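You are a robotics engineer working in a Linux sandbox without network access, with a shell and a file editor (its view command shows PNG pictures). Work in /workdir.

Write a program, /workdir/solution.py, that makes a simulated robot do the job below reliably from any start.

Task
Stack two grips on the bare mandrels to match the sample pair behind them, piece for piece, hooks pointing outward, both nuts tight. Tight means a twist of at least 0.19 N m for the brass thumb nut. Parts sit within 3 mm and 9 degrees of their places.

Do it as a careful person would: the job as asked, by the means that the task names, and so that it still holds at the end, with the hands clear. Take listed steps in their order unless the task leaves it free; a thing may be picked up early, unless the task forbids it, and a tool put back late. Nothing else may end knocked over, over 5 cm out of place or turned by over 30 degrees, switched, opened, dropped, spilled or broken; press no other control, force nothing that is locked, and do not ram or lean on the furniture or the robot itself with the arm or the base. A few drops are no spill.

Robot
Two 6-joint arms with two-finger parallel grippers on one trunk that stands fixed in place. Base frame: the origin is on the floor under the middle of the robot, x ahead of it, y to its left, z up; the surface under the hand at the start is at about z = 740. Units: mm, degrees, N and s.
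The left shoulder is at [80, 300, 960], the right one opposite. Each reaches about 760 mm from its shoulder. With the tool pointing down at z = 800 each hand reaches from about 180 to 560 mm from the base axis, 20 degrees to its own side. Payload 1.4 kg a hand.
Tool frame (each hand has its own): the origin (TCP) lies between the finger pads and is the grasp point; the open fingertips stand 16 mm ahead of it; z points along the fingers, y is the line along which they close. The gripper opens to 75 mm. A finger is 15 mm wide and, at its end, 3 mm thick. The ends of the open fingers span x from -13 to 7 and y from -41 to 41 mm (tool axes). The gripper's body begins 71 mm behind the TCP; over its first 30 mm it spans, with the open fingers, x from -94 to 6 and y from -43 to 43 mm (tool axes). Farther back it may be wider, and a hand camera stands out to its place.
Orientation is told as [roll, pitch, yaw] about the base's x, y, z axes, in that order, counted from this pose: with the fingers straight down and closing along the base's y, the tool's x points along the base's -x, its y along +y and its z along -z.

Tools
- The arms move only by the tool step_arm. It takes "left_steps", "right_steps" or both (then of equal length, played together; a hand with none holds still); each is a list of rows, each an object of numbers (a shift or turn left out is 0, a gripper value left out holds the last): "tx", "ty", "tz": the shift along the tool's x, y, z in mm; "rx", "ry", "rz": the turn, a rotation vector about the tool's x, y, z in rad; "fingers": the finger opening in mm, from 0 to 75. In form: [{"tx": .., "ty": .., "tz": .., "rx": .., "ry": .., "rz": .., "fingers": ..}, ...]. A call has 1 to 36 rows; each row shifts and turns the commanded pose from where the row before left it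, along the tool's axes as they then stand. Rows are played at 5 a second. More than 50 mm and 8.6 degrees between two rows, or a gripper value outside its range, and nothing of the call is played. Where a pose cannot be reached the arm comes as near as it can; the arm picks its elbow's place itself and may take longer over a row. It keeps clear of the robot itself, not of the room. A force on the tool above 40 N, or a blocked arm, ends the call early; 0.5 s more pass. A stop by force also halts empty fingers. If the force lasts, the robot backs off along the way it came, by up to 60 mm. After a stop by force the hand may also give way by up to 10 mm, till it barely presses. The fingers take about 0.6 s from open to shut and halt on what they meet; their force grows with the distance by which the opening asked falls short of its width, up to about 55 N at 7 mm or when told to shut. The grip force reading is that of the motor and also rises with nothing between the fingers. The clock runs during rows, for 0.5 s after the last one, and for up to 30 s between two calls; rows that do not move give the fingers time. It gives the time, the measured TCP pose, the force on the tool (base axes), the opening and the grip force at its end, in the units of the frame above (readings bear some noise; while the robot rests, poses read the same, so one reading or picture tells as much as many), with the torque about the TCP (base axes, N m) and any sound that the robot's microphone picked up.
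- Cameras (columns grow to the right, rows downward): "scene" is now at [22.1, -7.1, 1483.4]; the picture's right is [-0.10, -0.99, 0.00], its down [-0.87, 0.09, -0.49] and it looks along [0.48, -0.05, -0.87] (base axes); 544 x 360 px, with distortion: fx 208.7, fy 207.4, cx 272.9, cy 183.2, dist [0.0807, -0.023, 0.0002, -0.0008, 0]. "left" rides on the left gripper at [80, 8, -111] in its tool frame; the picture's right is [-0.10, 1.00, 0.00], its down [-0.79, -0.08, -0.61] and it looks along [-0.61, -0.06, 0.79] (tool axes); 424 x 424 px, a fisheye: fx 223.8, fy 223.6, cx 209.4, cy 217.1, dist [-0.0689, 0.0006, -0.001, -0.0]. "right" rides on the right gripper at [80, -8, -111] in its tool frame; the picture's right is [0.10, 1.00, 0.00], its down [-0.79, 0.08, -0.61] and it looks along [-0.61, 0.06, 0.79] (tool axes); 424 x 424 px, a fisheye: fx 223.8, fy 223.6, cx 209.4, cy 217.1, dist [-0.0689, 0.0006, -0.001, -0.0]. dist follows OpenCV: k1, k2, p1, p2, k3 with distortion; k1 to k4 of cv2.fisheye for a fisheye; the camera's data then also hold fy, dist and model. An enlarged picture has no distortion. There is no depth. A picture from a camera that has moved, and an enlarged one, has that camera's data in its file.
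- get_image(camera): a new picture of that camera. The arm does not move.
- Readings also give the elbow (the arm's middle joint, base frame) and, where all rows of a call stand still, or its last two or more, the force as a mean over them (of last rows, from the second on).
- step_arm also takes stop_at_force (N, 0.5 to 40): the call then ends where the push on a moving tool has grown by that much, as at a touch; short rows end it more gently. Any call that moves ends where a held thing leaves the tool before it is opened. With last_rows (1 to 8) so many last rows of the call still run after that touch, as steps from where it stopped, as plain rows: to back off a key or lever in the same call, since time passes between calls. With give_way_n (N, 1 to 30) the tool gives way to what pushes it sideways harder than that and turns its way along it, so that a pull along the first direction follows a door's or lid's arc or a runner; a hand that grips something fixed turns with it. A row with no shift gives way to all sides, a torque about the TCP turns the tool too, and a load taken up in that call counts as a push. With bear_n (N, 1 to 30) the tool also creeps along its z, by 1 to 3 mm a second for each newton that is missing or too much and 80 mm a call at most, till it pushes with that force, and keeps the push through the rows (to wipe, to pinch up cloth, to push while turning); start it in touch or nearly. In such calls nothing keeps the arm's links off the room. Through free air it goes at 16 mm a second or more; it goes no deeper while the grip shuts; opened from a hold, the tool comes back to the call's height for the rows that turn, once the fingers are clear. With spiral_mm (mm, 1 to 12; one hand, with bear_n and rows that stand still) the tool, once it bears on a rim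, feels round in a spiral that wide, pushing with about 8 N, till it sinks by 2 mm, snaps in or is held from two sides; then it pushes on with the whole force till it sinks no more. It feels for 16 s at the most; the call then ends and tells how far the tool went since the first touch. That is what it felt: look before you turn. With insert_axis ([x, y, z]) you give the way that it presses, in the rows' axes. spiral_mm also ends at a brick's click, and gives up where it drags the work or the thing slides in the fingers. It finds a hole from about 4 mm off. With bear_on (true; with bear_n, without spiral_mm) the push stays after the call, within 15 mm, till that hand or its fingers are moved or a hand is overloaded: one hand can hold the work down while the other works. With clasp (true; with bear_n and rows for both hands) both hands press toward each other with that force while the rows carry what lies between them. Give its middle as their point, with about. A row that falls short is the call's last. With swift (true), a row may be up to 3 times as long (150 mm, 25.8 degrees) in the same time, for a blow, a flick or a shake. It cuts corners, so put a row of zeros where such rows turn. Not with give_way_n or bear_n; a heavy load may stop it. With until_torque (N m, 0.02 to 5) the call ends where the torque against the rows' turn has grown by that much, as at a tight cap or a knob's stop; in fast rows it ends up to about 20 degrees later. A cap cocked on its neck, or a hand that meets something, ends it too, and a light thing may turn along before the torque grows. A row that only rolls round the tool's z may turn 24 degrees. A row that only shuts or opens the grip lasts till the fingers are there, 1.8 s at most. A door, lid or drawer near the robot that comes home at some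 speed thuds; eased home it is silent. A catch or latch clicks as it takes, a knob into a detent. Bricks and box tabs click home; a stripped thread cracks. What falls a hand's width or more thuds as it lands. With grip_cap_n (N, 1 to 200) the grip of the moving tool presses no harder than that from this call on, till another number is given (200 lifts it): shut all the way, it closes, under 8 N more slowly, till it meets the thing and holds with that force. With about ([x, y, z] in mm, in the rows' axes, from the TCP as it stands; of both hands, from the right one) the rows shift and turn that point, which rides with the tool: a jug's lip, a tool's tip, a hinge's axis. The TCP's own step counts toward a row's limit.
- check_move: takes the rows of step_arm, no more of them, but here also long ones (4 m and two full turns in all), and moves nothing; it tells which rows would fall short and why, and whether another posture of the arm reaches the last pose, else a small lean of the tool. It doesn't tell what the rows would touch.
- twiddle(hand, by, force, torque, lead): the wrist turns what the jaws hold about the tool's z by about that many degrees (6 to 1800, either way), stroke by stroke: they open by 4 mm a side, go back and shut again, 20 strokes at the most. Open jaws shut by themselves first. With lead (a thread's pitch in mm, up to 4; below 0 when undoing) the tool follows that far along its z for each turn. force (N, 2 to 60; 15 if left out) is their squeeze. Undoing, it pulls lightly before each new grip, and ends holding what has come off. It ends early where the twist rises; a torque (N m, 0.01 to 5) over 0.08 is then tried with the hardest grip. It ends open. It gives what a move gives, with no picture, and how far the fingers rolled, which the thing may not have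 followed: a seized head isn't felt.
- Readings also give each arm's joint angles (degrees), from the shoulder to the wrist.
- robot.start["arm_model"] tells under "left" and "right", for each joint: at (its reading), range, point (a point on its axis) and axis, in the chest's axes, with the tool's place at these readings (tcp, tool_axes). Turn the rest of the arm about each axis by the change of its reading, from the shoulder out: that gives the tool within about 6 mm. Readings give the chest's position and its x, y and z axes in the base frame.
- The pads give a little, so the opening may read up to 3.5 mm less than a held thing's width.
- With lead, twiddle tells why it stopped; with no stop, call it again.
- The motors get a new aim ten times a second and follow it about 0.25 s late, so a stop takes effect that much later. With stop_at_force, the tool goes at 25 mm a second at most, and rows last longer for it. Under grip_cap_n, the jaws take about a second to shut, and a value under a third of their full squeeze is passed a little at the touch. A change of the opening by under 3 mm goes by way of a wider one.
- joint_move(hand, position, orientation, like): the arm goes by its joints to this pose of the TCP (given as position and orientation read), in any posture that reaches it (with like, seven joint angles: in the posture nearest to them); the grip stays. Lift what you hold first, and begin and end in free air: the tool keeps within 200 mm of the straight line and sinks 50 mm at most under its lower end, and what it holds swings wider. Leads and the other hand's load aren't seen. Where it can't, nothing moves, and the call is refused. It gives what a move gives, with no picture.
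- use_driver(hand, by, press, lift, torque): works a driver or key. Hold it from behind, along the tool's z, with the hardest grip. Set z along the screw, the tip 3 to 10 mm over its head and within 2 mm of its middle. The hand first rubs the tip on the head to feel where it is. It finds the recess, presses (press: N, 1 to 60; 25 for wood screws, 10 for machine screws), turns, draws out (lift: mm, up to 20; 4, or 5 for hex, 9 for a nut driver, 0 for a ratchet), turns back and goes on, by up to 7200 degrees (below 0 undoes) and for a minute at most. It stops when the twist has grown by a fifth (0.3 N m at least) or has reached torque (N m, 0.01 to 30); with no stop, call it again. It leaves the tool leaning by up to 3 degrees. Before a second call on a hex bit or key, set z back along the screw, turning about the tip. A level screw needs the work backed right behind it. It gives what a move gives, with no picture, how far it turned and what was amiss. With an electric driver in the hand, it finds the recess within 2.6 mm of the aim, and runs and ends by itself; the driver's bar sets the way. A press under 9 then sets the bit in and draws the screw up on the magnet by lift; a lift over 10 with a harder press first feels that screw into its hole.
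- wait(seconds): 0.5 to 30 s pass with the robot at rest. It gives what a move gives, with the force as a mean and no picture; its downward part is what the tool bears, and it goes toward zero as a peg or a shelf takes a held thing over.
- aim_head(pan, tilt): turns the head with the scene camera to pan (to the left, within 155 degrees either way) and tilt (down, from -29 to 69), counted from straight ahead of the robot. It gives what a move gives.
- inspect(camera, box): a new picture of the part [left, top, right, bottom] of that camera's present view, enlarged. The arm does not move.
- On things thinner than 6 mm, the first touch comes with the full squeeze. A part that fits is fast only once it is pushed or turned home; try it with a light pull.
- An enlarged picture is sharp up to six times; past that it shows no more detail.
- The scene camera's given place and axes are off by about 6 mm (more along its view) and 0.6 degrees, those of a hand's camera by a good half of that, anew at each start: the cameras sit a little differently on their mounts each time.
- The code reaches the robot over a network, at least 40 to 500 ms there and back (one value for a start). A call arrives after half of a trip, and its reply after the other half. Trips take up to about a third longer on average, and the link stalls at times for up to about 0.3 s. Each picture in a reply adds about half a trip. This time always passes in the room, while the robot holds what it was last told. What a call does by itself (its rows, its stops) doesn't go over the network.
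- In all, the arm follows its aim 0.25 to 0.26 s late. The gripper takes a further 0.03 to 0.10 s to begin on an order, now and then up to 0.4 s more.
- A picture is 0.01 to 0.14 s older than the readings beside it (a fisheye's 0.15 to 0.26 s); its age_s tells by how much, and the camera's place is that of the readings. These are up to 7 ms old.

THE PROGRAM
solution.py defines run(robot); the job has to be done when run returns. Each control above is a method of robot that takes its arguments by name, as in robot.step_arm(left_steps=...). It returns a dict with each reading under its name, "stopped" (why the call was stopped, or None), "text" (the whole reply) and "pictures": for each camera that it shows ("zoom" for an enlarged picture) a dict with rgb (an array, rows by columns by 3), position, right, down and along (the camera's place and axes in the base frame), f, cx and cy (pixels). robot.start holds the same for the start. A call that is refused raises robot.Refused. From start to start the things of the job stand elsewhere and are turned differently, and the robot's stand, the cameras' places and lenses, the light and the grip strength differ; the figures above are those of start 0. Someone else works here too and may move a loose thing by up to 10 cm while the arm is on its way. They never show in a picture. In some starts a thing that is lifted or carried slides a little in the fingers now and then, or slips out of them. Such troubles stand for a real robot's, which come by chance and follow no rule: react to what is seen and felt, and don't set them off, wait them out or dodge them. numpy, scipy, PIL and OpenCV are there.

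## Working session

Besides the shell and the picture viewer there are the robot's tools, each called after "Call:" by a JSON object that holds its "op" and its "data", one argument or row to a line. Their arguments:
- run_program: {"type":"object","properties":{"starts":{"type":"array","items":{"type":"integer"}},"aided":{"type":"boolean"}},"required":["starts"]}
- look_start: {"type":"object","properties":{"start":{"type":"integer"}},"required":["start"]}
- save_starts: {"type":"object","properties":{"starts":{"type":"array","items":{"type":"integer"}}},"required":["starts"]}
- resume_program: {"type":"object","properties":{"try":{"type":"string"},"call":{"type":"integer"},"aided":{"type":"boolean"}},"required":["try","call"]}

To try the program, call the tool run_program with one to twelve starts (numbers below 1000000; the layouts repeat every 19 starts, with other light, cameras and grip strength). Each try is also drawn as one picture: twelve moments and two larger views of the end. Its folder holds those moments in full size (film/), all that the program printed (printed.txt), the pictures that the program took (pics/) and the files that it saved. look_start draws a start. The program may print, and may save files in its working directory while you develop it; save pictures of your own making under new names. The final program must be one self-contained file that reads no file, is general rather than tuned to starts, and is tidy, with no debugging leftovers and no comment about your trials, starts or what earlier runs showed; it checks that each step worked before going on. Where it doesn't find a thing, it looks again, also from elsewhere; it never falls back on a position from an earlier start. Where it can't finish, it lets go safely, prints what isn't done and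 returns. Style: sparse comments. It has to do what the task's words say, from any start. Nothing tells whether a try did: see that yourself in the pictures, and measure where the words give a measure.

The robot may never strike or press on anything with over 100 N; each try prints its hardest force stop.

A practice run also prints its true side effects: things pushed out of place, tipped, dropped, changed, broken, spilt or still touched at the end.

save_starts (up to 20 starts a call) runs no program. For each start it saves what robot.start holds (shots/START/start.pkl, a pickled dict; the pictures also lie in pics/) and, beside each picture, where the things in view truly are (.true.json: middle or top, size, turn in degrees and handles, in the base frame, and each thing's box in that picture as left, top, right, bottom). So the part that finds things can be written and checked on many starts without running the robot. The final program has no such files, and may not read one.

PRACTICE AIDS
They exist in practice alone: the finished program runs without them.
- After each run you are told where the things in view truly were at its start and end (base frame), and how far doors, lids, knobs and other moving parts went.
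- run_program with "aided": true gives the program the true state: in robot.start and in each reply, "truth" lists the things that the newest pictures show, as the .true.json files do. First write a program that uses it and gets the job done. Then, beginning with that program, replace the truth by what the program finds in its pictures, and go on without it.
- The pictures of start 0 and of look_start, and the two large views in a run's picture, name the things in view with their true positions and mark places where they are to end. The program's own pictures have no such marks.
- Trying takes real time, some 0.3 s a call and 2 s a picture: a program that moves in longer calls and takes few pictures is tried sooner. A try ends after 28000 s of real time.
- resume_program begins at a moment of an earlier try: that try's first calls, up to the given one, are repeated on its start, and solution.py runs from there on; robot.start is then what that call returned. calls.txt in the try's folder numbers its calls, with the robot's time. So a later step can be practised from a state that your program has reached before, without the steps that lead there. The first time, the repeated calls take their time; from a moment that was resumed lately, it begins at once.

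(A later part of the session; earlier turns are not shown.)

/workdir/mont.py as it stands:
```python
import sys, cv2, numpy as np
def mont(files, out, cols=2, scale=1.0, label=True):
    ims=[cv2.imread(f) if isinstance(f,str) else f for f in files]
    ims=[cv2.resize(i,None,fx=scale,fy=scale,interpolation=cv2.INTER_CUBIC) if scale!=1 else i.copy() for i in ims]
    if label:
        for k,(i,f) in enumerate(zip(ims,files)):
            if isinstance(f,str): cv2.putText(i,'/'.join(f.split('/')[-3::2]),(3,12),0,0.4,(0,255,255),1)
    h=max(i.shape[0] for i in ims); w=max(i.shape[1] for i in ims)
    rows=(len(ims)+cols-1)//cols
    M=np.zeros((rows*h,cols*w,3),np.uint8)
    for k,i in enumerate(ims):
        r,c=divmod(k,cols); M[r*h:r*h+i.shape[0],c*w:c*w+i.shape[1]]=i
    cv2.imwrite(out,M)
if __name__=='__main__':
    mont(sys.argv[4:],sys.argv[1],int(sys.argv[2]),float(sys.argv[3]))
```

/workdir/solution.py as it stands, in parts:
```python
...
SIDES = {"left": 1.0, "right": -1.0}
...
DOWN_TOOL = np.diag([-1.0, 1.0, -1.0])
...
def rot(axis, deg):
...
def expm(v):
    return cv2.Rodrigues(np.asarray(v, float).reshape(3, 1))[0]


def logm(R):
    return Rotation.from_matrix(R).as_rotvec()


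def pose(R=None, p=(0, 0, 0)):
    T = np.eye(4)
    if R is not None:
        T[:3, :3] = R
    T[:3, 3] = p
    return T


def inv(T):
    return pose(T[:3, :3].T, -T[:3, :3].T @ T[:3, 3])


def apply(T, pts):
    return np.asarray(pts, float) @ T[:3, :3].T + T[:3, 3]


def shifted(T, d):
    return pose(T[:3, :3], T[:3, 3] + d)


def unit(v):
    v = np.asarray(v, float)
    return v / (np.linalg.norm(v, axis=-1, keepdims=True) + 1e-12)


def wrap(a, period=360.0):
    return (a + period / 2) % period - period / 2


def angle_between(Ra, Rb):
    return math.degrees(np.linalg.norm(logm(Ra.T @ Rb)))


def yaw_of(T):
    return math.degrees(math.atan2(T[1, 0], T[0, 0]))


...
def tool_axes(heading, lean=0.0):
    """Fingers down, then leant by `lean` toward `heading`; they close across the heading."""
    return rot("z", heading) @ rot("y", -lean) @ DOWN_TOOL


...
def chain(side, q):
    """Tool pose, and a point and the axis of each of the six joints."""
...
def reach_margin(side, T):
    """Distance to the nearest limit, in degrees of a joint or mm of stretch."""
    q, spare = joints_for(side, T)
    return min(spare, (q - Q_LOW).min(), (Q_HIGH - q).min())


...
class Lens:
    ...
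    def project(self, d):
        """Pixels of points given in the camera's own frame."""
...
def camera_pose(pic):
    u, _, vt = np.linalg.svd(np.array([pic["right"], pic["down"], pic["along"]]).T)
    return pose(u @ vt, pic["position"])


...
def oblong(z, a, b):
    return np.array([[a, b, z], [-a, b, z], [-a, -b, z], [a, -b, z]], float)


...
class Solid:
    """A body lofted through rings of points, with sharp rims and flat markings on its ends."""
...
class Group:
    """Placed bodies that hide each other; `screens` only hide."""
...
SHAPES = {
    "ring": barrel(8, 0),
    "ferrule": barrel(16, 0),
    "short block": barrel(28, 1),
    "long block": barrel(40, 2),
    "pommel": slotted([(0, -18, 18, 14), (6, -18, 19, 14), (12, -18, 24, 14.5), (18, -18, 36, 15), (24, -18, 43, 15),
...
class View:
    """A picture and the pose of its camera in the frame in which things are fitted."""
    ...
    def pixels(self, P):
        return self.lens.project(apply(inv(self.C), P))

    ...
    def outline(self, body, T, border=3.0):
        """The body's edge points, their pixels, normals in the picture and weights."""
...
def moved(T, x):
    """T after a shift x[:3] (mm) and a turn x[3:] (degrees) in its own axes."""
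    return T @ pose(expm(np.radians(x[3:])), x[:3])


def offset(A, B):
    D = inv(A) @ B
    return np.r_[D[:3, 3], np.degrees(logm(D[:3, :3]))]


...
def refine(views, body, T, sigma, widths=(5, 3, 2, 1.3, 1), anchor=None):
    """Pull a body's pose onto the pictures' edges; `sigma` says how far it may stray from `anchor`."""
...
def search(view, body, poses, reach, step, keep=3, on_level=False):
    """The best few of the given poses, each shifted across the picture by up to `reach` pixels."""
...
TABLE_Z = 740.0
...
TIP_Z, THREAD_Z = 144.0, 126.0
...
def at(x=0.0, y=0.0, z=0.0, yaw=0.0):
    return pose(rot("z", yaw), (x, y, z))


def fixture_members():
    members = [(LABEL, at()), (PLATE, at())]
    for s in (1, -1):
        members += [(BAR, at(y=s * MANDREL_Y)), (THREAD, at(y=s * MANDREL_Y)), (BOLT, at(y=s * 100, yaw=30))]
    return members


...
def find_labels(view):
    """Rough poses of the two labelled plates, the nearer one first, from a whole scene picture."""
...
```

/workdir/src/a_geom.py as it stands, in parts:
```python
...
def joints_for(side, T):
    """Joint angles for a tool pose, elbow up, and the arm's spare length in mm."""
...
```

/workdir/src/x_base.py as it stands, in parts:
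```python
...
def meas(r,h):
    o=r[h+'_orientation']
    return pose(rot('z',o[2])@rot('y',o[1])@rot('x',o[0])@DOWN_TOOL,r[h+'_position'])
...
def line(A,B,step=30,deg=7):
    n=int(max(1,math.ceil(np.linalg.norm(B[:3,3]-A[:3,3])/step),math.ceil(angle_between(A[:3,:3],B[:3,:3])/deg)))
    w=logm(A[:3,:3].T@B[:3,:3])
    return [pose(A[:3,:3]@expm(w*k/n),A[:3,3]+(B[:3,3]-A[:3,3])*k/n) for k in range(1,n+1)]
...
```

```bash
cd /workdir && cat > k13.py <<'E'
exec(open('dev.py').read())
L=pickle.load(open('runs/005_start0/log.pkl','rb'))
prev=None
for l in L:
    qc=joints_for('right',l['cmd'])[0]; qm=joints_for('right',meas(l['r'],'right'))[0]
    if prev is not None:
        P=line(prev,l['cmd']); d=qc-joints_for('right',P[-2])[0]
        print(qm-qc,d)
    prev=l['cmd']
E
python3 k13.py
```

```text
[-0.22 -0.34  0.29  0.   -0.31 -0.07] [ 1.3   1.43 -1.74  0.21  0.95  7.71]
[ 0.19  0.39 -0.49  0.09  0.23  0.15] [-1.01 -6.2   5.09  0.72 -0.86 -4.27]
[-0.25  0.42 -0.48  0.41  0.17  0.35] [ 3.39 -0.28  0.7  -2.03 -1.4  -2.14]
[ 0.01 -0.26  0.19 -0.23 -0.28 -0.66] [-0.48  1.2  -0.52  2.01  1.1   6.4 ]
[-0.06 -0.17 -0.09  0.6  -0.3  -0.03] [ 3.    5.3  -4.57 -0.24  2.19  2.31]
[ 0.01 -0.43  0.53 -0.18 -0.35  0.03] [ -3.25   5.28  -7.     6.74   1.39 -11.14]
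[-0.26 -0.27  0.16 -0.09 -0.4  -0.49] [ 7.32  0.74 -1.33  0.44  4.57 12.53]
[-0.17 -0.05 -0.1   0.12  0.18  0.38] [ 1.28  0.64 -0.41  0.87 -2.04 -5.31]
[-0.07 -0.33  0.09  0.14 -0.49 -0.18] [-1.12  3.11 -3.54  0.46  2.63  4.76]
[-0.05  0.01 -0.46  0.36  0.03 -0.32] [-1.28  5.12 -6.55  5.75 -0.55  4.17]
[-0.08  0.25 -0.4   0.51 -0.05  0.27] [-1.53 -2.7   2.75 -0.53 -2.58 -7.2 ]
[-0.21 -0.53  0.16  0.04  0.28  0.33] [ 3.25  3.24 -5.14  2.7  -1.29 -3.49]
[-0.35  0.35 -0.58  0.63 -0.4  -0.15] [ 1.03 -2.46  3.53 -0.45  3.02  6.15]
[ 0.03 -0.29 -0.29  0.2  -0.25 -0.15] [-0.91  2.88 -1.94  1.02  0.68  4.8 ]
[-0.39  0.56 -0.8   0.43 -0.38 -0.43] [ 4.48 -6.15  5.02  0.09  2.09  6.51]
[-0.09  0.07 -0.64  0.17 -0.27  0.2 ] [-0.33  5.06 -9.32  4.81  0.57 -7.01]
[-0.03  0.32 -0.4   0.69 -0.4  -0.14] [-1.31 -2.02  3.12 -2.81  0.5   5.42]
[-0.34 -0.33 -0.06  0.   -0.42  0.33] [ 2.16  3.39 -4.65  5.22  1.08 -2.41]
[-0.25  0.34 -0.18  0.37 -0.36  0.33] [ 0.32 -1.09  2.2  -2.09  0.08 -6.18]
[ 0.12  0.64 -0.61  0.56 -0.06  0.02] [-0.74 -1.46  1.53 -0.45  0.16  5.94]
[-0.2   0.19 -0.53  0.59  0.19  0.21] [ 2.64 -2.58  6.32 -4.92 -0.36 -3.66]
[ 0.01 -0.34 -0.06  0.26  0.18  0.2 ] [-2.18  3.34 -5.28  4.35 -0.31 -9.09]
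[-0.26 -0.29 -0.13 -0.   -0.34 -0.3 ] [ 0.49  1.11 -1.69  1.67  0.39  7.15]
[-0.01  0.16 -0.52  0.29  0.02  0.59] [ 0.97 -0.87  0.84  1.64 -0.32 -6.46]
[ 0.08 -0.33 -0.25  0.23 -0.36  0.01] [-0.9   3.73 -5.55  3.1   2.    5.7 ]
[-0.08  0.44 -0.59  0.25 -0.16 -0.05] [ 3.38 -7.34  4.77  1.02  1.05  6.31]
[ 0.04 -0.49 -0.16  0.89  0.38  0.14] [ -5.96   2.77  -0.54  -1.    -1.88 -12.83]
[ 0.03 -0.46 -0.09  0.19 -0.18  0.38] [  1.59   6.53 -10.59   4.65   1.55  -4.96]
[-0.04  0.21 -0.52  0.16  0.1  -0.44] [-0.65 -2.96  2.28  0.9  -0.66  5.84]
```

```bash
cd /workdir
cat > src/f_arm.py <<'E'


# -------------------------------------------------------------------- the arms

OPEN = 75.0
# Sections of a finger: z, front and back x, inner face, outer face at the front and at the back.
FINGER = [(-32, 6.3, -48.3, 2.25, 17.2, 12.0), (-8, 6.0, -25.8, 0.5, 7.6, 5.0),
          (14.5, 7.4, -6.3, -0.1, 2.7, 0.7), (16, 5.6, -2.6, -0.05, 2.0, 2.0)]


def finger(sign):
    rings = np.array([[[f, o, z], [b, ob, z], [b, i, z], [f, i, z]] for z, f, b, i, o, ob in FINGER])
    return Solid(rings if sign > 0 else (rings * [1, -1, 1])[:, ::-1], rims=False, gap=1.0, floor=False)


FINGERS = {1: finger(1), -1: finger(-1)}
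PALM = Solid([oblong(z, 55, 60) + [-39, 0, 0] for z in (-101, -62)])


def fingers_at(T, opening):
    return [(body, T @ at(y=sign * opening / 2)) for sign, body in FINGERS.items()]


def read_pose(reply, side):
    roll, pitch, yaw = reply[side + "_orientation"]
    return pose(rot("z", yaw) @ rot("y", pitch) @ rot("x", roll) @ DOWN_TOOL, reply[side + "_position"])


def between(A, B, step, turn=6.0):
    """Poses on the straight way from A to B, without A."""
    n = max(1, math.ceil(np.linalg.norm(B[:3, 3] - A[:3, 3]) / step),
            math.ceil(angle_between(A[:3, :3], B[:3, :3]) / turn))
    w = logm(A[:3, :3].T @ B[:3, :3])
    return [pose(A[:3, :3] @ expm(w * k / n), A[:3, 3] + (B[:3, 3] - A[:3, 3]) * k / n) for k in range(1, n + 1)]


class Slack:
    """Kalman estimate of how the hand's true pose differs from the motors' reading.

    The state holds errors of the arm's foot, of the joints and of the tool, and a remainder that
    only holds near the posture in which it was last seen."""

    SIGMA = np.array([7, 7, 3, .7, .7, .4] + [1.5] * 6 + [1, 1, 1, .4, .4, .4] + [.8, .8, .8, .2, .2, .2])

    def __init__(self, side):
        self.side, self.foot = side, at(60, 300 * SIDES[side], 960)
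        self.x, self.P, self.q = np.zeros(24), np.diag(self.SIGMA ** 2), np.zeros(6)

    def fade(self, q):
        return np.r_[np.ones(18), np.full(6, math.exp(-np.linalg.norm(q - self.q) / 60))]

    def model(self, q, x):
        return moved(self.foot, x[:6]) @ inv(self.foot) @ moved(chain(self.side, q + x[6:12])[0], x[12:18] + x[18:])

    def true(self, T):
        q = joints_for(self.side, T)[0]
        return self.model(q, self.x * self.fade(q)) @ inv(chain(self.side, q)[0]) @ T

    def reading(self, T):
        X = T
        for _ in range(3):
            X = X @ inv(self.true(X)) @ T
        return X

    def predict(self, read, seen):
        """The state at this posture, and where a thing seen from the tool lies, with its derivative."""
        q = joints_for(self.side, read)[0]
        fade = self.fade(q)
        x, P = self.x * fade, self.P * np.outer(fade, fade) + np.diag(self.SIGMA ** 2 * (1 - fade ** 2))
        T = self.model(q, x) @ seen
        H = np.stack([offset(T, self.model(q, x + 0.01 * e) @ seen) / 0.01 for e in np.eye(24)], 1)
        return q, x, P, T, H

    def spread(self, read, seen):
        _, _, P, _, H = self.predict(read, seen)
        return np.sqrt(np.diag(H @ P @ H.T))

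    def learn(self, read, seen, known, noise):
        self.q, x, P, T, H = self.predict(read, seen)
        gain = P @ H.T @ np.linalg.inv(H @ P @ H.T + noise)
        self.x, self.P = x + gain @ offset(T, known), P - gain @ H @ P


class Arm:
    def __init__(self, robot, side):
        self.robot, self.side, self.slack = robot, side, Slack(side)
        self.take(robot.start)
        self.aim = self.read
        self.opening = OPEN
        start = robot.start["pictures"][side]
        self.lens, self.given_mount = Lens(start), inv(self.read) @ camera_pose(start)
        self.mount_fix = np.eye(4)

    def take(self, reply):
        self.read = read_pose(reply, self.side)
        self.width = reply[self.side + "_grip_width"]
        self.force = np.array(reply[self.side + "_wrist_force"])
        self.torque = np.array(reply[self.side + "_wrist_torque"])
        return reply

    @property
    def T(self):
        return self.slack.true(self.read)

    def margin(self, T):
        return reach_margin(self.side, self.slack.reading(T))

    def play(self, aims, **options):
        """Send the commanded pose through `aims`; tell why the call ended early, if it did."""
        for k in range(0, len(aims), 36):
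            rows = []
            for T in aims[k:k + 36]:
                D, self.aim = inv(self.aim) @ T, T
                values = [*D[:3, 3], *logm(D[:3, :3]), self.opening]
                rows.append(dict(zip(("tx", "ty", "tz", "rx", "ry", "rz", "fingers"), map(float, values))))
            reply = self.take(self.robot.step_arm(**{self.side + "_steps": rows}, **options))
            if reply["stopped"]:
                self.aim = self.read
                return reply["stopped"]
        return None

    def follow(self, path, **options):
        aims, last = [], self.aim
        for T in path:
            aims += between(last, self.slack.reading(T), 45.0, 8.0)
            last = aims[-1]
        return self.play(aims, **options)

    def glide(self, T, step=15.0, **options):
        return self.play(between(self.aim, self.slack.reading(T), step), **options)

    def correct(self, T, step=6.0, **options):
        """Move the command by what the hand lacks to be at T."""
        want = self.slack.reading(T)
        aim = pose(want[:3, :3] @ self.read[:3, :3].T @ self.aim[:3, :3], self.aim[:3, 3] + want[:3, 3] - self.read[:3, 3])
        return self.play(between(self.aim, aim, step), **options)

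    def settle(self, T, tolerance, tries=5):
        """Work the hand against the joints' friction till it is within `tolerance` (x, y, z) of T."""
        for _ in range(tries):
            if np.all(np.abs(T[:3, 3] - self.T[:3, 3]) <= tolerance) and angle_between(T[:3, :3], self.T[:3, :3]) < 1:
                return True
            self.correct(T)
        return False

    def jump(self, T):
        aim = self.slack.reading(T)
        angles = Rotation.from_matrix(aim[:3, :3] @ DOWN_TOOL).as_euler("xyz", degrees=True)
        self.take(self.robot.joint_move(hand=self.side, position=aim[:3, 3].tolist(), orientation=angles.tolist()))
        self.aim = aim

    def set_fingers(self, opening, rows=1, **options):
        self.opening = opening
        return self.play([self.aim] * rows, **options)

    def place(self, view):
        view.C = self.T @ view.mount
        return view

    def view_of(self, pic):
        view = View(pic)
        view.mount = self.mount_fix @ inv(self.read) @ view.C
        return self.place(view)

    def wide(self):
        return self.view_of(self.take(self.robot.get_image(camera=self.side))["pictures"][self.side])

    def zoom(self, point, radius):
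        d = apply(inv(self.T @ self.mount_fix @ self.given_mount), point)
        half = int(np.clip(self.lens.fx * math.atan2(radius, np.linalg.norm(d)), 30, 150))
        u, v = np.clip(self.lens.project(d), half, [self.lens.w - half, self.lens.h - half]).astype(int).tolist()
        reply = self.robot.inspect(camera=self.side, box=[u - half, v - half, u + half, v + half])
        return self.view_of(reply["pictures"]["zoom"])

    def screens(self):
        return fingers_at(self.T, self.width) + [(PALM, self.T)]

    def learn(self, fit, known, sigma, views=()):
        """Use a fitted thing whose pose is known to within `sigma`; give back its pose thereafter."""
        seen = inv(self.T) @ fit.T
        noise = np.linalg.inv(fit.info / 9 + 1e-6 * np.eye(6)) + np.diag(np.square(sigma))
        self.slack.learn(self.read, seen, known, noise)
        for view in views:
            self.place(view)
        return self.T @ seen

    def find_fingers(self):
        """Learn where the camera truly sits from a picture of the open fingers."""
        view = self.zoom(apply(self.T, [0, 0, 3]), 58)
        body, T = Group(fingers_at(np.eye(4), OPEN)), self.T
        ray = unit(T[:3, 3] - view.C[:3, 3])
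        fits = [refine([view], body, search(view, body, [shifted(T, d * ray)], 40, 1, 1)[0],
                       [4, 4, 4, .3, .3, .3], (3, 3, 2, 1.5, 1), T) for d in range(-15, 16, 3)]
        best = max(fits, key=lambda f: f.score)
        if best.score > 0.4:
            self.mount_fix = inv(best.T) @ T @ self.mount_fix
        return best.score > 0.4
E
cat > src/x_log.py <<'E'
import pickle, time, os
np.set_printoptions(precision=1,suppress=True,linewidth=200)
LOG=[]
def bgr(a): return np.ascontiguousarray(a[:,:,::-1])
def draw(view,items,scale=1,gamma=1):
    im=bgr((255*(view.rgb/255)**gamma).astype(np.uint8)); im=cv2.resize(im,None,fx=scale,fy=scale,interpolation=cv2.INTER_CUBIC)
    for it in items:
        col=it[2] if len(it)>2 else (0,255,0)
        for u in view.outline(it[0],it[1])[1]:
            x,y=np.round((u+.5)*scale-.5).astype(int); im[y:y+1+(scale>1),x:x+1+(scale>1)]=col
    return im
NS=[0]
def snap(tag,view,items):
    NS[0]+=1; im=draw(view,items,gamma=.7); cv2.putText(im,'%d %s'%(NS[0],tag),(3,14),0,.45,(0,255,255),1); cv2.imwrite('d%03d.jpg'%NS[0],im,[cv2.IMWRITE_JPEG_QUALITY,90])
def shape_of(name):
    return 'nut' if 'nut' in name else 'pommel' if 'pommel' in name else 'ferrule' if 'ferrule' in name else 'long block' if 'dark grip' in name else 'short block' if 'pale grip' in name else 'ring'
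def true_pose(t,hook=12.5):
    T=pose(rot('z',t['yaw']),t['centre'])
    return T@pose(None,[-hook if 'pommel' in t['name'] else 0,0,-t['size'][2]/2])
_take=Arm.take
def take(self,reply):
    self.reply=reply; return _take(self,reply)
Arm.take=take
def show(A,tag='',T=None):
    e=A.read[:3,3]-A.aim[:3,3]
    print('%-10s t %.1f'%(tag,A.reply['t']),'T',A.T[:3,3],'lag',e,np.degrees(logm(A.read[:3,:3]@A.aim[:3,:3].T)),'' if T is None else 'err %s'%(A.T[:3,3]-T[:3,3]),'F',A.force,'M',np.round(A.torque*100),'w',A.width,A.reply[A.side+'_gripper_force'],A.reply['stopped'] or '',A.reply.get('sound',''))
E
cat > src/x_one.py <<'E'
def park(A):
    s=SIDES[A.side]; a=s*100
    A.jump(pose(tool_axes(a,10),(60+320*math.cos(math.radians(a)),s*300+320*math.sin(math.radians(a)),980)))
def sight_fixture(A,F,screens=(),tip=None,tag='fix'):
    w=A.wide(); views=[w]
    if tip is not None: views.append(tip)
    sc=[(b,inv(F)@T) for b,T in list(screens)+A.screens()]
    body=Group(fixture_members(),sc,2.0)
    sp=A.slack.spread(A.read,inv(A.T)@F)
    if sp[:3].max()>4:
        c=search(w,body,[F@at(yaw=a) for a in (-4,-2,0,2,4)],30,2,3)
        f=max((refine([w],body,T,[15,15,15,4,4,4],widths=(6,5,4,3,2,1)) for T in c),key=lambda f:f.score)
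        T=f.T
    else: T=refine([w],body,F,[4,4,4,1,1,1],widths=(4,3,2,1.5,1)).T
    f=refine(views,body,T,[4,4,4,1,1,1],widths=(4,3,2,1.5,1,1))
    for v in views: snap(tag,v,[(body,f.T)])
    print(tag,'score %.2f'%f.score,'off',offset(F,f.T),'spread',sp,'sd',np.sqrt(np.diag(np.linalg.inv(f.info/9+1e-6*np.eye(6)))).round(2).tolist())
    A.learn(f,F,[.1,.1,.1,.03,.03,.03],views)
    return f
def grasp_pose(P,heading,lean,low):
    R=tool_axes(heading,lean); h=np.array([math.cos(math.radians(heading)),math.sin(math.radians(heading)),0])
    tips=np.array([[6.5,0,16],[-4,0,16]])@R.T
    mid=np.array([4,0,16])@R.T
    p=P[:3,3]+[0,0,low-tips[:,2].min()]-h*(mid@h)
    return pose(R,p)
def see_part(A,kind,P,tag,sig=(5,5,3,1,1,8),reach=40):
    v=A.zoom(apply(P,[0,0,8]),42)
    body=Group([(SHAPES[kind],np.eye(4))],[(b,inv(P)@T) for b,T in A.screens()])
    c=search(v,body,[P],reach,2,2) if reach else [P]
    f=max((refine([v],body,T,sig,anchor=P) for T in c),key=lambda f:f.score)
    snap(tag,v,[(body,f.T)]); print(tag,'score %.2f'%f.score,'off',offset(P,f.T))
    return f,v
def level(T): return at(T[0,3],T[1,3],TABLE_Z,yaw_of(T))
def pick(A,kind,P,heading,lean,low,cap):
    G=grasp_pose(P,heading,lean,low)
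    A.opening=50
    A.glide(shifted(A.T,[0,0,max(0,930-A.T[2,3])]),30)
    A.glide(shifted(G,[0,0,930-G[2,3]]),40); A.glide(shifted(G,[0,0,35]),30); show(A,'pre')
    rel=wrap(heading-yaw_of(P))
    for up in (10,0):
        f,v=see_part(A,kind,P,'table')
        P=level(A.learn(f,level(f.T),[100,100,.2,.1,.1,100]))
        if kind!='nut': heading=yaw_of(P)+rel
        G=grasp_pose(P,heading,lean,low); X=shifted(G,[0,0,up])
        A.correct(X); show(A,'down',X)
        for k in range(3):
            if np.abs(A.T[:3,3]-X[:3,3]).max()<.7: break
            A.correct(X); show(A,'corr',X)
    A.set_fingers(0,grip_cap_n=cap); show(A,'shut',G)
    want=inv(A.T)@P
    A.correct(shifted(G,[0,0,35]),10); show(A,'lift')
    f,v=see_part(A,kind,A.T@want,'held',(2,2,2,4,4,4),20)
    return inv(A.T)@f.T
def hover(A,kind,H,F,y,yaw):
    goal=lambda dz,H: F@at(0,y,TIP_Z+dz,yaw)@inv(H)
    A.glide(shifted(A.T,[0,0,945-A.T[2,3]]),30); A.glide(goal(30,H),30)
    for dz in (16,4):
        X=goal(dz,H); A.correct(X); show(A,'hov',X)
        for k in range(4):
            if np.all(np.abs(A.T[:3,3]-X[:3,3])<[.4,.7,1.5]): break
            A.correct(X); show(A,'corr',X)
        f,v=see_part(A,kind,A.T@H,'held',(2,2,2,4,4,4),0); H=inv(A.T)@f.T
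        if kind=='nut': H=inv(A.T)@f.T
        sight_fixture(A,F,[(SHAPES[kind],f.T)],v)
        print('part in mandrel frame',offset(F@at(0,y,TIP_Z,yaw),A.T@H))
    X=goal(3,H)
    for k in range(4):
        if np.all(np.abs(A.T[:3,3]-X[:3,3])<[.4,.7,1.5]): break
        A.correct(X); show(A,'corr',X)
    return H,goal
def setup(robot):
    L,R=Arm(robot,'left'),Arm(robot,'right')
    for A in (L,R):
        print('fingers',A.find_fingers(),offset(np.eye(4),A.mount_fix)); park(A)
    robot.aim_head(pan=0,tilt=58)
    r=robot.get_image(camera='scene'); v=View(r['pictures']['scene']); F,S=find_labels(v)
    def zoom(X,f):
        c=v.pixels(np.array(X,float)); w=272*v.lens.fx/f; hh=179*v.lens.fx/f
        c=np.clip(c,[w,hh],[544-w,360-hh])
        return View(robot.inspect(camera='scene',box=[int(c[0]-w),int(c[1]-hh),int(c[0]+w),int(c[1]+hh)])['pictures']['zoom'])
    z=zoom(apply(F,[-10,0,60]),1300); b=Group(fixture_members())
    T=search(z,b,[at(*F[:3,3],yaw=a) for a in (-4,-2,0,2,4)],16,2,1,True)[0]
    f=refine([z],b,T,[10,10,10,.7,.7,3]); F=at(f.T[0,3],f.T[1,3],755,yaw_of(f.T)); print('F',F[:3,3],yaw_of(F))
    return L,R,F,r['truth'],zoom
def run(robot):
    L,R,F,truth,zoom=setup(robot)
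    A=R
    near=lambda x,y:min(truth,key=lambda t:np.hypot(t['centre'][0]-x,t['centre'][1]-y))
    for hd,ln,p in ((30,15,(400,-170,940)),(90,20,(490,-110,950))):
        A.jump(pose(tool_axes(hd,ln),p)); sight_fixture(A,F)
        snap('hand',zoom(apply(A.T,[0,0,-90]),480),[(Group(A.screens()),np.eye(4))])
        LOG.append((A.T,robot.get_image(camera='scene')['pictures']['scene']))
    for xy in ((429,-176),):
        t=near(*xy); P=true_pose(t); kind=shape_of(t['name'])
        H=pick(A,kind,P,wrap(yaw_of(P),180),20,1.5,25)
        yaw=90 if (H[:3,0]@[-1,0,0])>0 else -90
        H,goal=hover(A,kind,H,F,-60,yaw)
        base=A.aim
        for dz in (3,6,9,12,16,20,24,28,34,44,54,64):
            A.play(between(A.aim,shifted(base,[0,0,-dz]),2.5)); show(A,'in %d'%dz,goal(3-dz,H))
            if A.read[2,3]-A.aim[2,3]>6: break
        see_part(A,kind,A.T@H,'held',(2,2,2,4,4,4),0)
        A.set_fingers(45,2); show(A,'open'); print(A.reply['text'][-300:])
        A.glide(shifted(A.T,[0,0,945-A.T[2,3]]),15)
        snap('after',A.zoom(apply(F,[0,-60,50]),80),[])
    t=near(438,-340); P=true_pose(t)
    H=pick(A,'nut',P,0,20,2,25)
    H=inv(A.T)@at(*(A.T@H)[:3,3],0)
    H,goal=hover(A,'nut',H,F,-60,-60)
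    pickle.dump((LOG,F,A.slack.x,A.slack.P,A.slack.q,A.mount_fix,H,A.aim),open('state.pkl','wb'))
    base=A.aim
    for dz in (2,4,6,8,10):
        A.play(between(A.aim,shifted(base,[0,0,-dz]),1)); show(A,'in %d'%dz,goal(3-dz,H)); 
    print(A.reply['text'])
    see_part(A,'nut',A.T@H,'held',(2,2,2,4,4,4),0)
    A.set_fingers(40,2); show(A,'open')
    see_part(A,'nut',A.T@H,'free',(2,2,2,4,4,4),0)
E
cat > mk.sh <<'E'
#!/bin/bash
cd /workdir; cat src/[a-w]_*.py $(for f in "$@"; do echo src/x_$f.py; done) > solution.py; python3 -m py_compile solution.py && wc -l solution.py
E
chmod +x mk.sh; ./mk.sh log one
```

```text
866 solution.py
```

```bash
cd /workdir && sed -i "s/H,F,-60,-60)/H,F,-60,-20)/" src/x_one.py && ./mk.sh log one
```

```text
866 solution.py
```

Call:
{"op": "run_program", "data": {
  "starts": [0],
  "aided": true
}}

```text
start 0: the program crashed; ended at 12 s after 9 calls; force stops 0; side effects: none; picture: runs/010_start0/film.png
truly, at the start (base frame, mm): brass ferrule middle [578.0, 14.0, 748.0], turned 123.0 degrees; black horn ring middle [673.0, -214.0, 744.0], turned -156.0 degrees; white bone ring middle [550.0, -107.0, 744.0], turned 37.0 degrees; dark grip block middle [399.0, -75.0, 760.0], turned 84.0 degrees; white bone ring middle [345.0, -464.0, 744.0], turned 78.0 degrees; black horn ring middle [292.0, 237.0, 744.0], turned -147.0 degrees; dark hooked pommel middle [396.0, 93.0, 756.0], turned -99.0 degrees; brass end ring middle [334.0, -386.0, 744.0], turned -64.0 degrees; steel ferrule middle [450.0, 367.0, 748.0], turned -29.0 degrees; red resin ring middle [566.0, -250.0, 744.0], turned 12.0 degrees; pale grip block middle [557.0, 262.0, 754.0], turned -148.0 degrees; black horn ring middle [429.0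, -176.0, 744.0], turned 177.0 degrees; pale grip block middle [355.0, -4.0, 754.0], turned 156.0 degrees; red resin ring middle [308.0, -294.0, 744.0], turned 115.0 degrees; pale hooked pommel middle [560.0, 380.0, 756.0], turned 64.0 degrees; brass thumb nut middle [438.0, -340.0, 746.0], turned 30.0 degrees
truly, at the end (base frame, mm): brass ferrule middle [578.0, 14.0, 748.0], turned 123.0 degrees; black horn ring middle [673.0, -214.0, 744.0], turned -156.0 degrees; white bone ring middle [550.0, -107.0, 744.0], turned 37.0 degrees; dark grip block middle [399.0, -75.0, 760.0], turned 84.0 degrees; white bone ring middle [345.0, -464.0, 744.0], turned 78.0 degrees; black horn ring middle [292.0, 237.0, 744.0], turned -147.0 degrees; dark hooked pommel middle [396.0, 93.0, 756.0], turned -99.0 degrees; brass end ring middle [334.0, -386.0, 744.0], turned -64.0 degrees; steel ferrule middle [450.0, 367.0, 748.0], turned -29.0 degrees; red resin ring middle [566.0, -250.0, 744.0], turned 12.0 degrees; pale grip block middle [557.0, 262.0, 754.0], turned -148.0 degrees; black horn ring middle [429.0, -176.0, 744.0], turned 177.0 degrees; pale grip block middle [355.0, -4.0, 754.0], turned 156.0 degrees; red resin ring middle [308.0, -294.0, 744.0], turned 115.0 degrees; pale hooked pommel middle [560.0, 380.0, 756.0], turned 64.0 degrees; brass thumb nut middle [438.0, -340.0, 746.0], turned 30.0 degrees
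fingers True [ 0.4 -1.8  0.7  0.  -0.1 -0. ]
fingers True [-3.1  2.3  2.7 -0.2  0.2 -0. ]
F [500.3  -7.3 755. ] 0.12067423106158785
Traceback (most recent call last):
  File "solution.py", line 839, in run
    A.jump(pose(tool_axes(hd,ln),p)); sight_fixture(A,F)
                                      ~~~~~~~~~~~~~^^^^^
  File "solution.py", line 754, in sight_fixture
    w=A.wide(); views=[w]
  File "solution.py", line 692, in wide
    return self.view_of(self.take(self.robot.get_image(camera=self.side))["pictures"][self.side])
                        ~~~~~~~~~^^^^^^^^^^^^^^^^^^^^^^^^^^^^^^^^^^^^^^^^
  File "solution.py", line 745, in take
    self.reply=reply; return _take(self,reply)
                             ~~~~~^^^^^^^^^^^^
  File "solution.py", line 621, in take
    self.read = read_pose(reply, self.side)
                ~~~~~~~~~^^^^^^^^^^^^^^^^^^
  File "solution.py", line 551, in read_pose
    roll, pitch, yaw = reply[side + "_orientation"]
                       ~~~~~^^^^^^^^^^^^^^^^^^^^^^^
KeyError: 'right_orientation'
```

```bash
cd /workdir && sed -i 's/self.take(self.robot.get_image(camera=self.side))\["pictures"\]/self.robot.get_image(camera=self.side)["pictures"]/' src/f_arm.py && ./mk.sh log one
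```

```text
866 solution.py
```

Call:
{"op": "run_program", "data": {
  "starts": [0],
  "aided": true
}}

```text
start 0: the program ran to its end; ended at 108 s after 105 calls; force stops 0; side effects: none; picture: runs/011_start0/film.png
truly, at the start (base frame, mm): brass ferrule middle [578.0, 14.0, 748.0], turned 123.0 degrees; black horn ring middle [673.0, -214.0, 744.0], turned -156.0 degrees; white bone ring middle [550.0, -107.0, 744.0], turned 37.0 degrees; dark grip block middle [399.0, -75.0, 760.0], turned 84.0 degrees; white bone ring middle [345.0, -464.0, 744.0], turned 78.0 degrees; black horn ring middle [292.0, 237.0, 744.0], turned -147.0 degrees; dark hooked pommel middle [396.0, 93.0, 756.0], turned -99.0 degrees; brass end ring middle [334.0, -386.0, 744.0], turned -64.0 degrees; steel ferrule middle [450.0, 367.0, 748.0], turned -29.0 degrees; red resin ring middle [566.0, -250.0, 744.0], turned 12.0 degrees; pale grip block middle [557.0, 262.0, 754.0], turned -148.0 degrees; black horn ring middle [429.0, -176.0, 744.0], turned 177.0 degrees; pale grip block middle [355.0, -4.0, 754.0], turned 156.0 degrees; red resin ring middle [308.0, -294.0, 744.0], turned 115.0 degrees; pale hooked pommel middle [560.0, 380.0, 756.0], turned 64.0 degrees; brass thumb nut middle [438.0, -340.0, 746.0], turned 30.0 degrees
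truly, at the end (base frame, mm): brass ferrule middle [578.0, 14.0, 748.0], turned 123.0 degrees; black horn ring middle [673.0, -214.0, 744.0], turned -156.0 degrees; white bone ring middle [550.0, -107.0, 744.0], turned 37.0 degrees; dark grip block middle [332.0, -67.0, 760.0], turned -120.0 degrees; white bone ring middle [345.0, -464.0, 744.0], turned 78.0 degrees; black horn ring middle [292.0, 237.0, 744.0], turned -147.0 degrees; dark hooked pommel middle [396.0, 93.0, 756.0], turned -99.0 degrees; brass end ring middle [334.0, -386.0, 744.0], turned -64.0 degrees; steel ferrule middle [450.0, 367.0, 748.0], turned -29.0 degrees; red resin ring middle [566.0, -250.0, 744.0], turned 12.0 degrees; pale grip block middle [557.0, 262.0, 754.0], turned -148.0 degrees; black horn ring middle [495.0, -60.0, 760.0], turned -90.0 degrees; pale grip block middle [355.0, -4.0, 754.0], turned 156.0 degrees; red resin ring middle [308.0, -294.0, 744.0], turned 115.0 degrees; pale hooked pommel middle [560.0, 380.0, 756.0], turned 64.0 degrees; brass thumb nut middle [374.0, -84.0, 746.0], turned -10.0 degrees
  1.   0.7 -0.1 -0.5 -0.4] spread [0.8 0.9 1.3 0.4 0.4 0.3] sd [0.91, 0.85, 2.2, 0.48, 0.72, 0.77]
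part in mandrel frame [ 0.5  0.2  4.9  0.  -0.1  0.2]
corr       t 98.6 T [500.7 -67.8 924.2] lag [-1.  -0.5 -2.1] [-0.5  0.5  0.1] err [ 0.8 -0.2  2.1] F [4.4 2.6 0.8] M [-2.  6.  3.] w 23.7 21.3  
corr       t 99.4 T [499.2 -68.7 920.5] lag [-1.8 -1.5 -3.7] [-0.4  0.6 -0.1] err [-0.8 -1.1 -1.6] F [11.2  6.2  1.9] M [-6.  7. -7.] w 23.7 21.2  
corr       t 100.2 T [501.6 -66.9 925.7] lag [-0.  -0.9 -0.1] [-0.1  0.1 -0.4] err [1.7 0.7 3.6] F [ 3.3  1.8 -0.4] M [ 0. -4.  1.] w 23.7 21.2  
corr       t 101.1 T [499.6 -68.2 920.1] lag [-0.3 -1.5 -2. ] [ 0.   0.2 -0.3] err [-0.3 -0.6 -2. ] F [8.1 6.1 1.7] M [-4.  6. -3.] w 23.7 21.6  
in 2       t 102.1 T [498.9 -67.8 918.4] lag [-1.  -1.1 -1.7] [-0.1  0.4 -0.2] err [-1.  -0.2 -1.7] F [3.2 1.4 1.1] M [-2.  4. -4.] w 23.7 21.2  
in 4       t 103.1 T [498.9 -67.8 918.2] lag [-1.  -1.1  0.1] [-0.1  0.4 -0.1] err [-1.  -0.2  0.1] F [3.7 2.1 1.2] M [ 0.  2. -5.] w 23.7 21.0  
in 6       t 104.1 T [498.9 -67.8 918. ] lag [-1.  -1.1  1.9] [ 0.   0.2 -0.2] err [-1.  -0.2  1.9] F [ 1.3 -0.4  1.5] M [-4.  2. -2.] w 23.7 21.3  
in 8       t 105.1 T [498.7 -67.4 918. ] lag [-1.2 -0.7  3.9] [ 0.1 -0.  -0.1] err [-1.2  0.2  3.9] F [2.  0.4 2.4] M [-6.  2.  0.] w 23.7 21.0  
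in 10      t 106.1 T [498.8 -67.5 917.9] lag [-1.1 -0.8  5.8] [ 0.1 -0.  -0.1] err [-1.1  0.1  5.8] F [2.  0.  2.6] M [-2.  3. -3.] w 23.7 21.3  
t: 106.1
left_position: [4.5, 615.2, 978.7]
left_orientation: [0.0, -9.9, 99.7]
left_wrist_force: [-0.1, -0.4, 0.6]
left_wrist_torque: [0.0, 0.03, -0.01]
left_grip_width: 74.8
left_gripper_force: 0.1
left_joint angles: [-100.0, 10.9, 0.0, 91.9, 67.2, 90.0, -0.3]
left_elbow: [48.0, 368.6, 1218.4]
right_position: [493.0, -60.7, 917.1]
right_orientation: [1.2, -17.6, -19.1]
right_wrist_force: [2.0, 0.0, 2.6]
right_wrist_torque: [-0.02, 0.03, -0.03]
right_grip_width: 23.7
right_gripper_force: 21.3
right_joint angles: [29.4, 49.2, 0.0, 48.1, 70.0, 102.3, 46.9]
right_elbow: [249.8, -192.7, 1132.8]
right joints allow a turn about the tool's z of: [70.0, -170.0]
chest position: [-0.1, 0.1, 960.0]
chest axes: [[1.0, 0.0, 0.0001], [0.0, 1.0, 0.0], [-0.0001, 0.0, 1.0]]
head pan, tilt: [0.0, 58.1]
held score 0.38 off [-0.1  0.  -0.4 -0.   0.1  0.1]
open       t 107.5 T [498.2 -67.2 914. ] lag [-1.8 -0.4  1.9] [ 0.   0.2 -0.1]  F [ 0.  -0.3  0.9] M [-3.  1.  1.] w 39.5 0.0  
free score 0.07 off [ 0.1 -0.3  0.2  0.2 -0.1  0. ]
```

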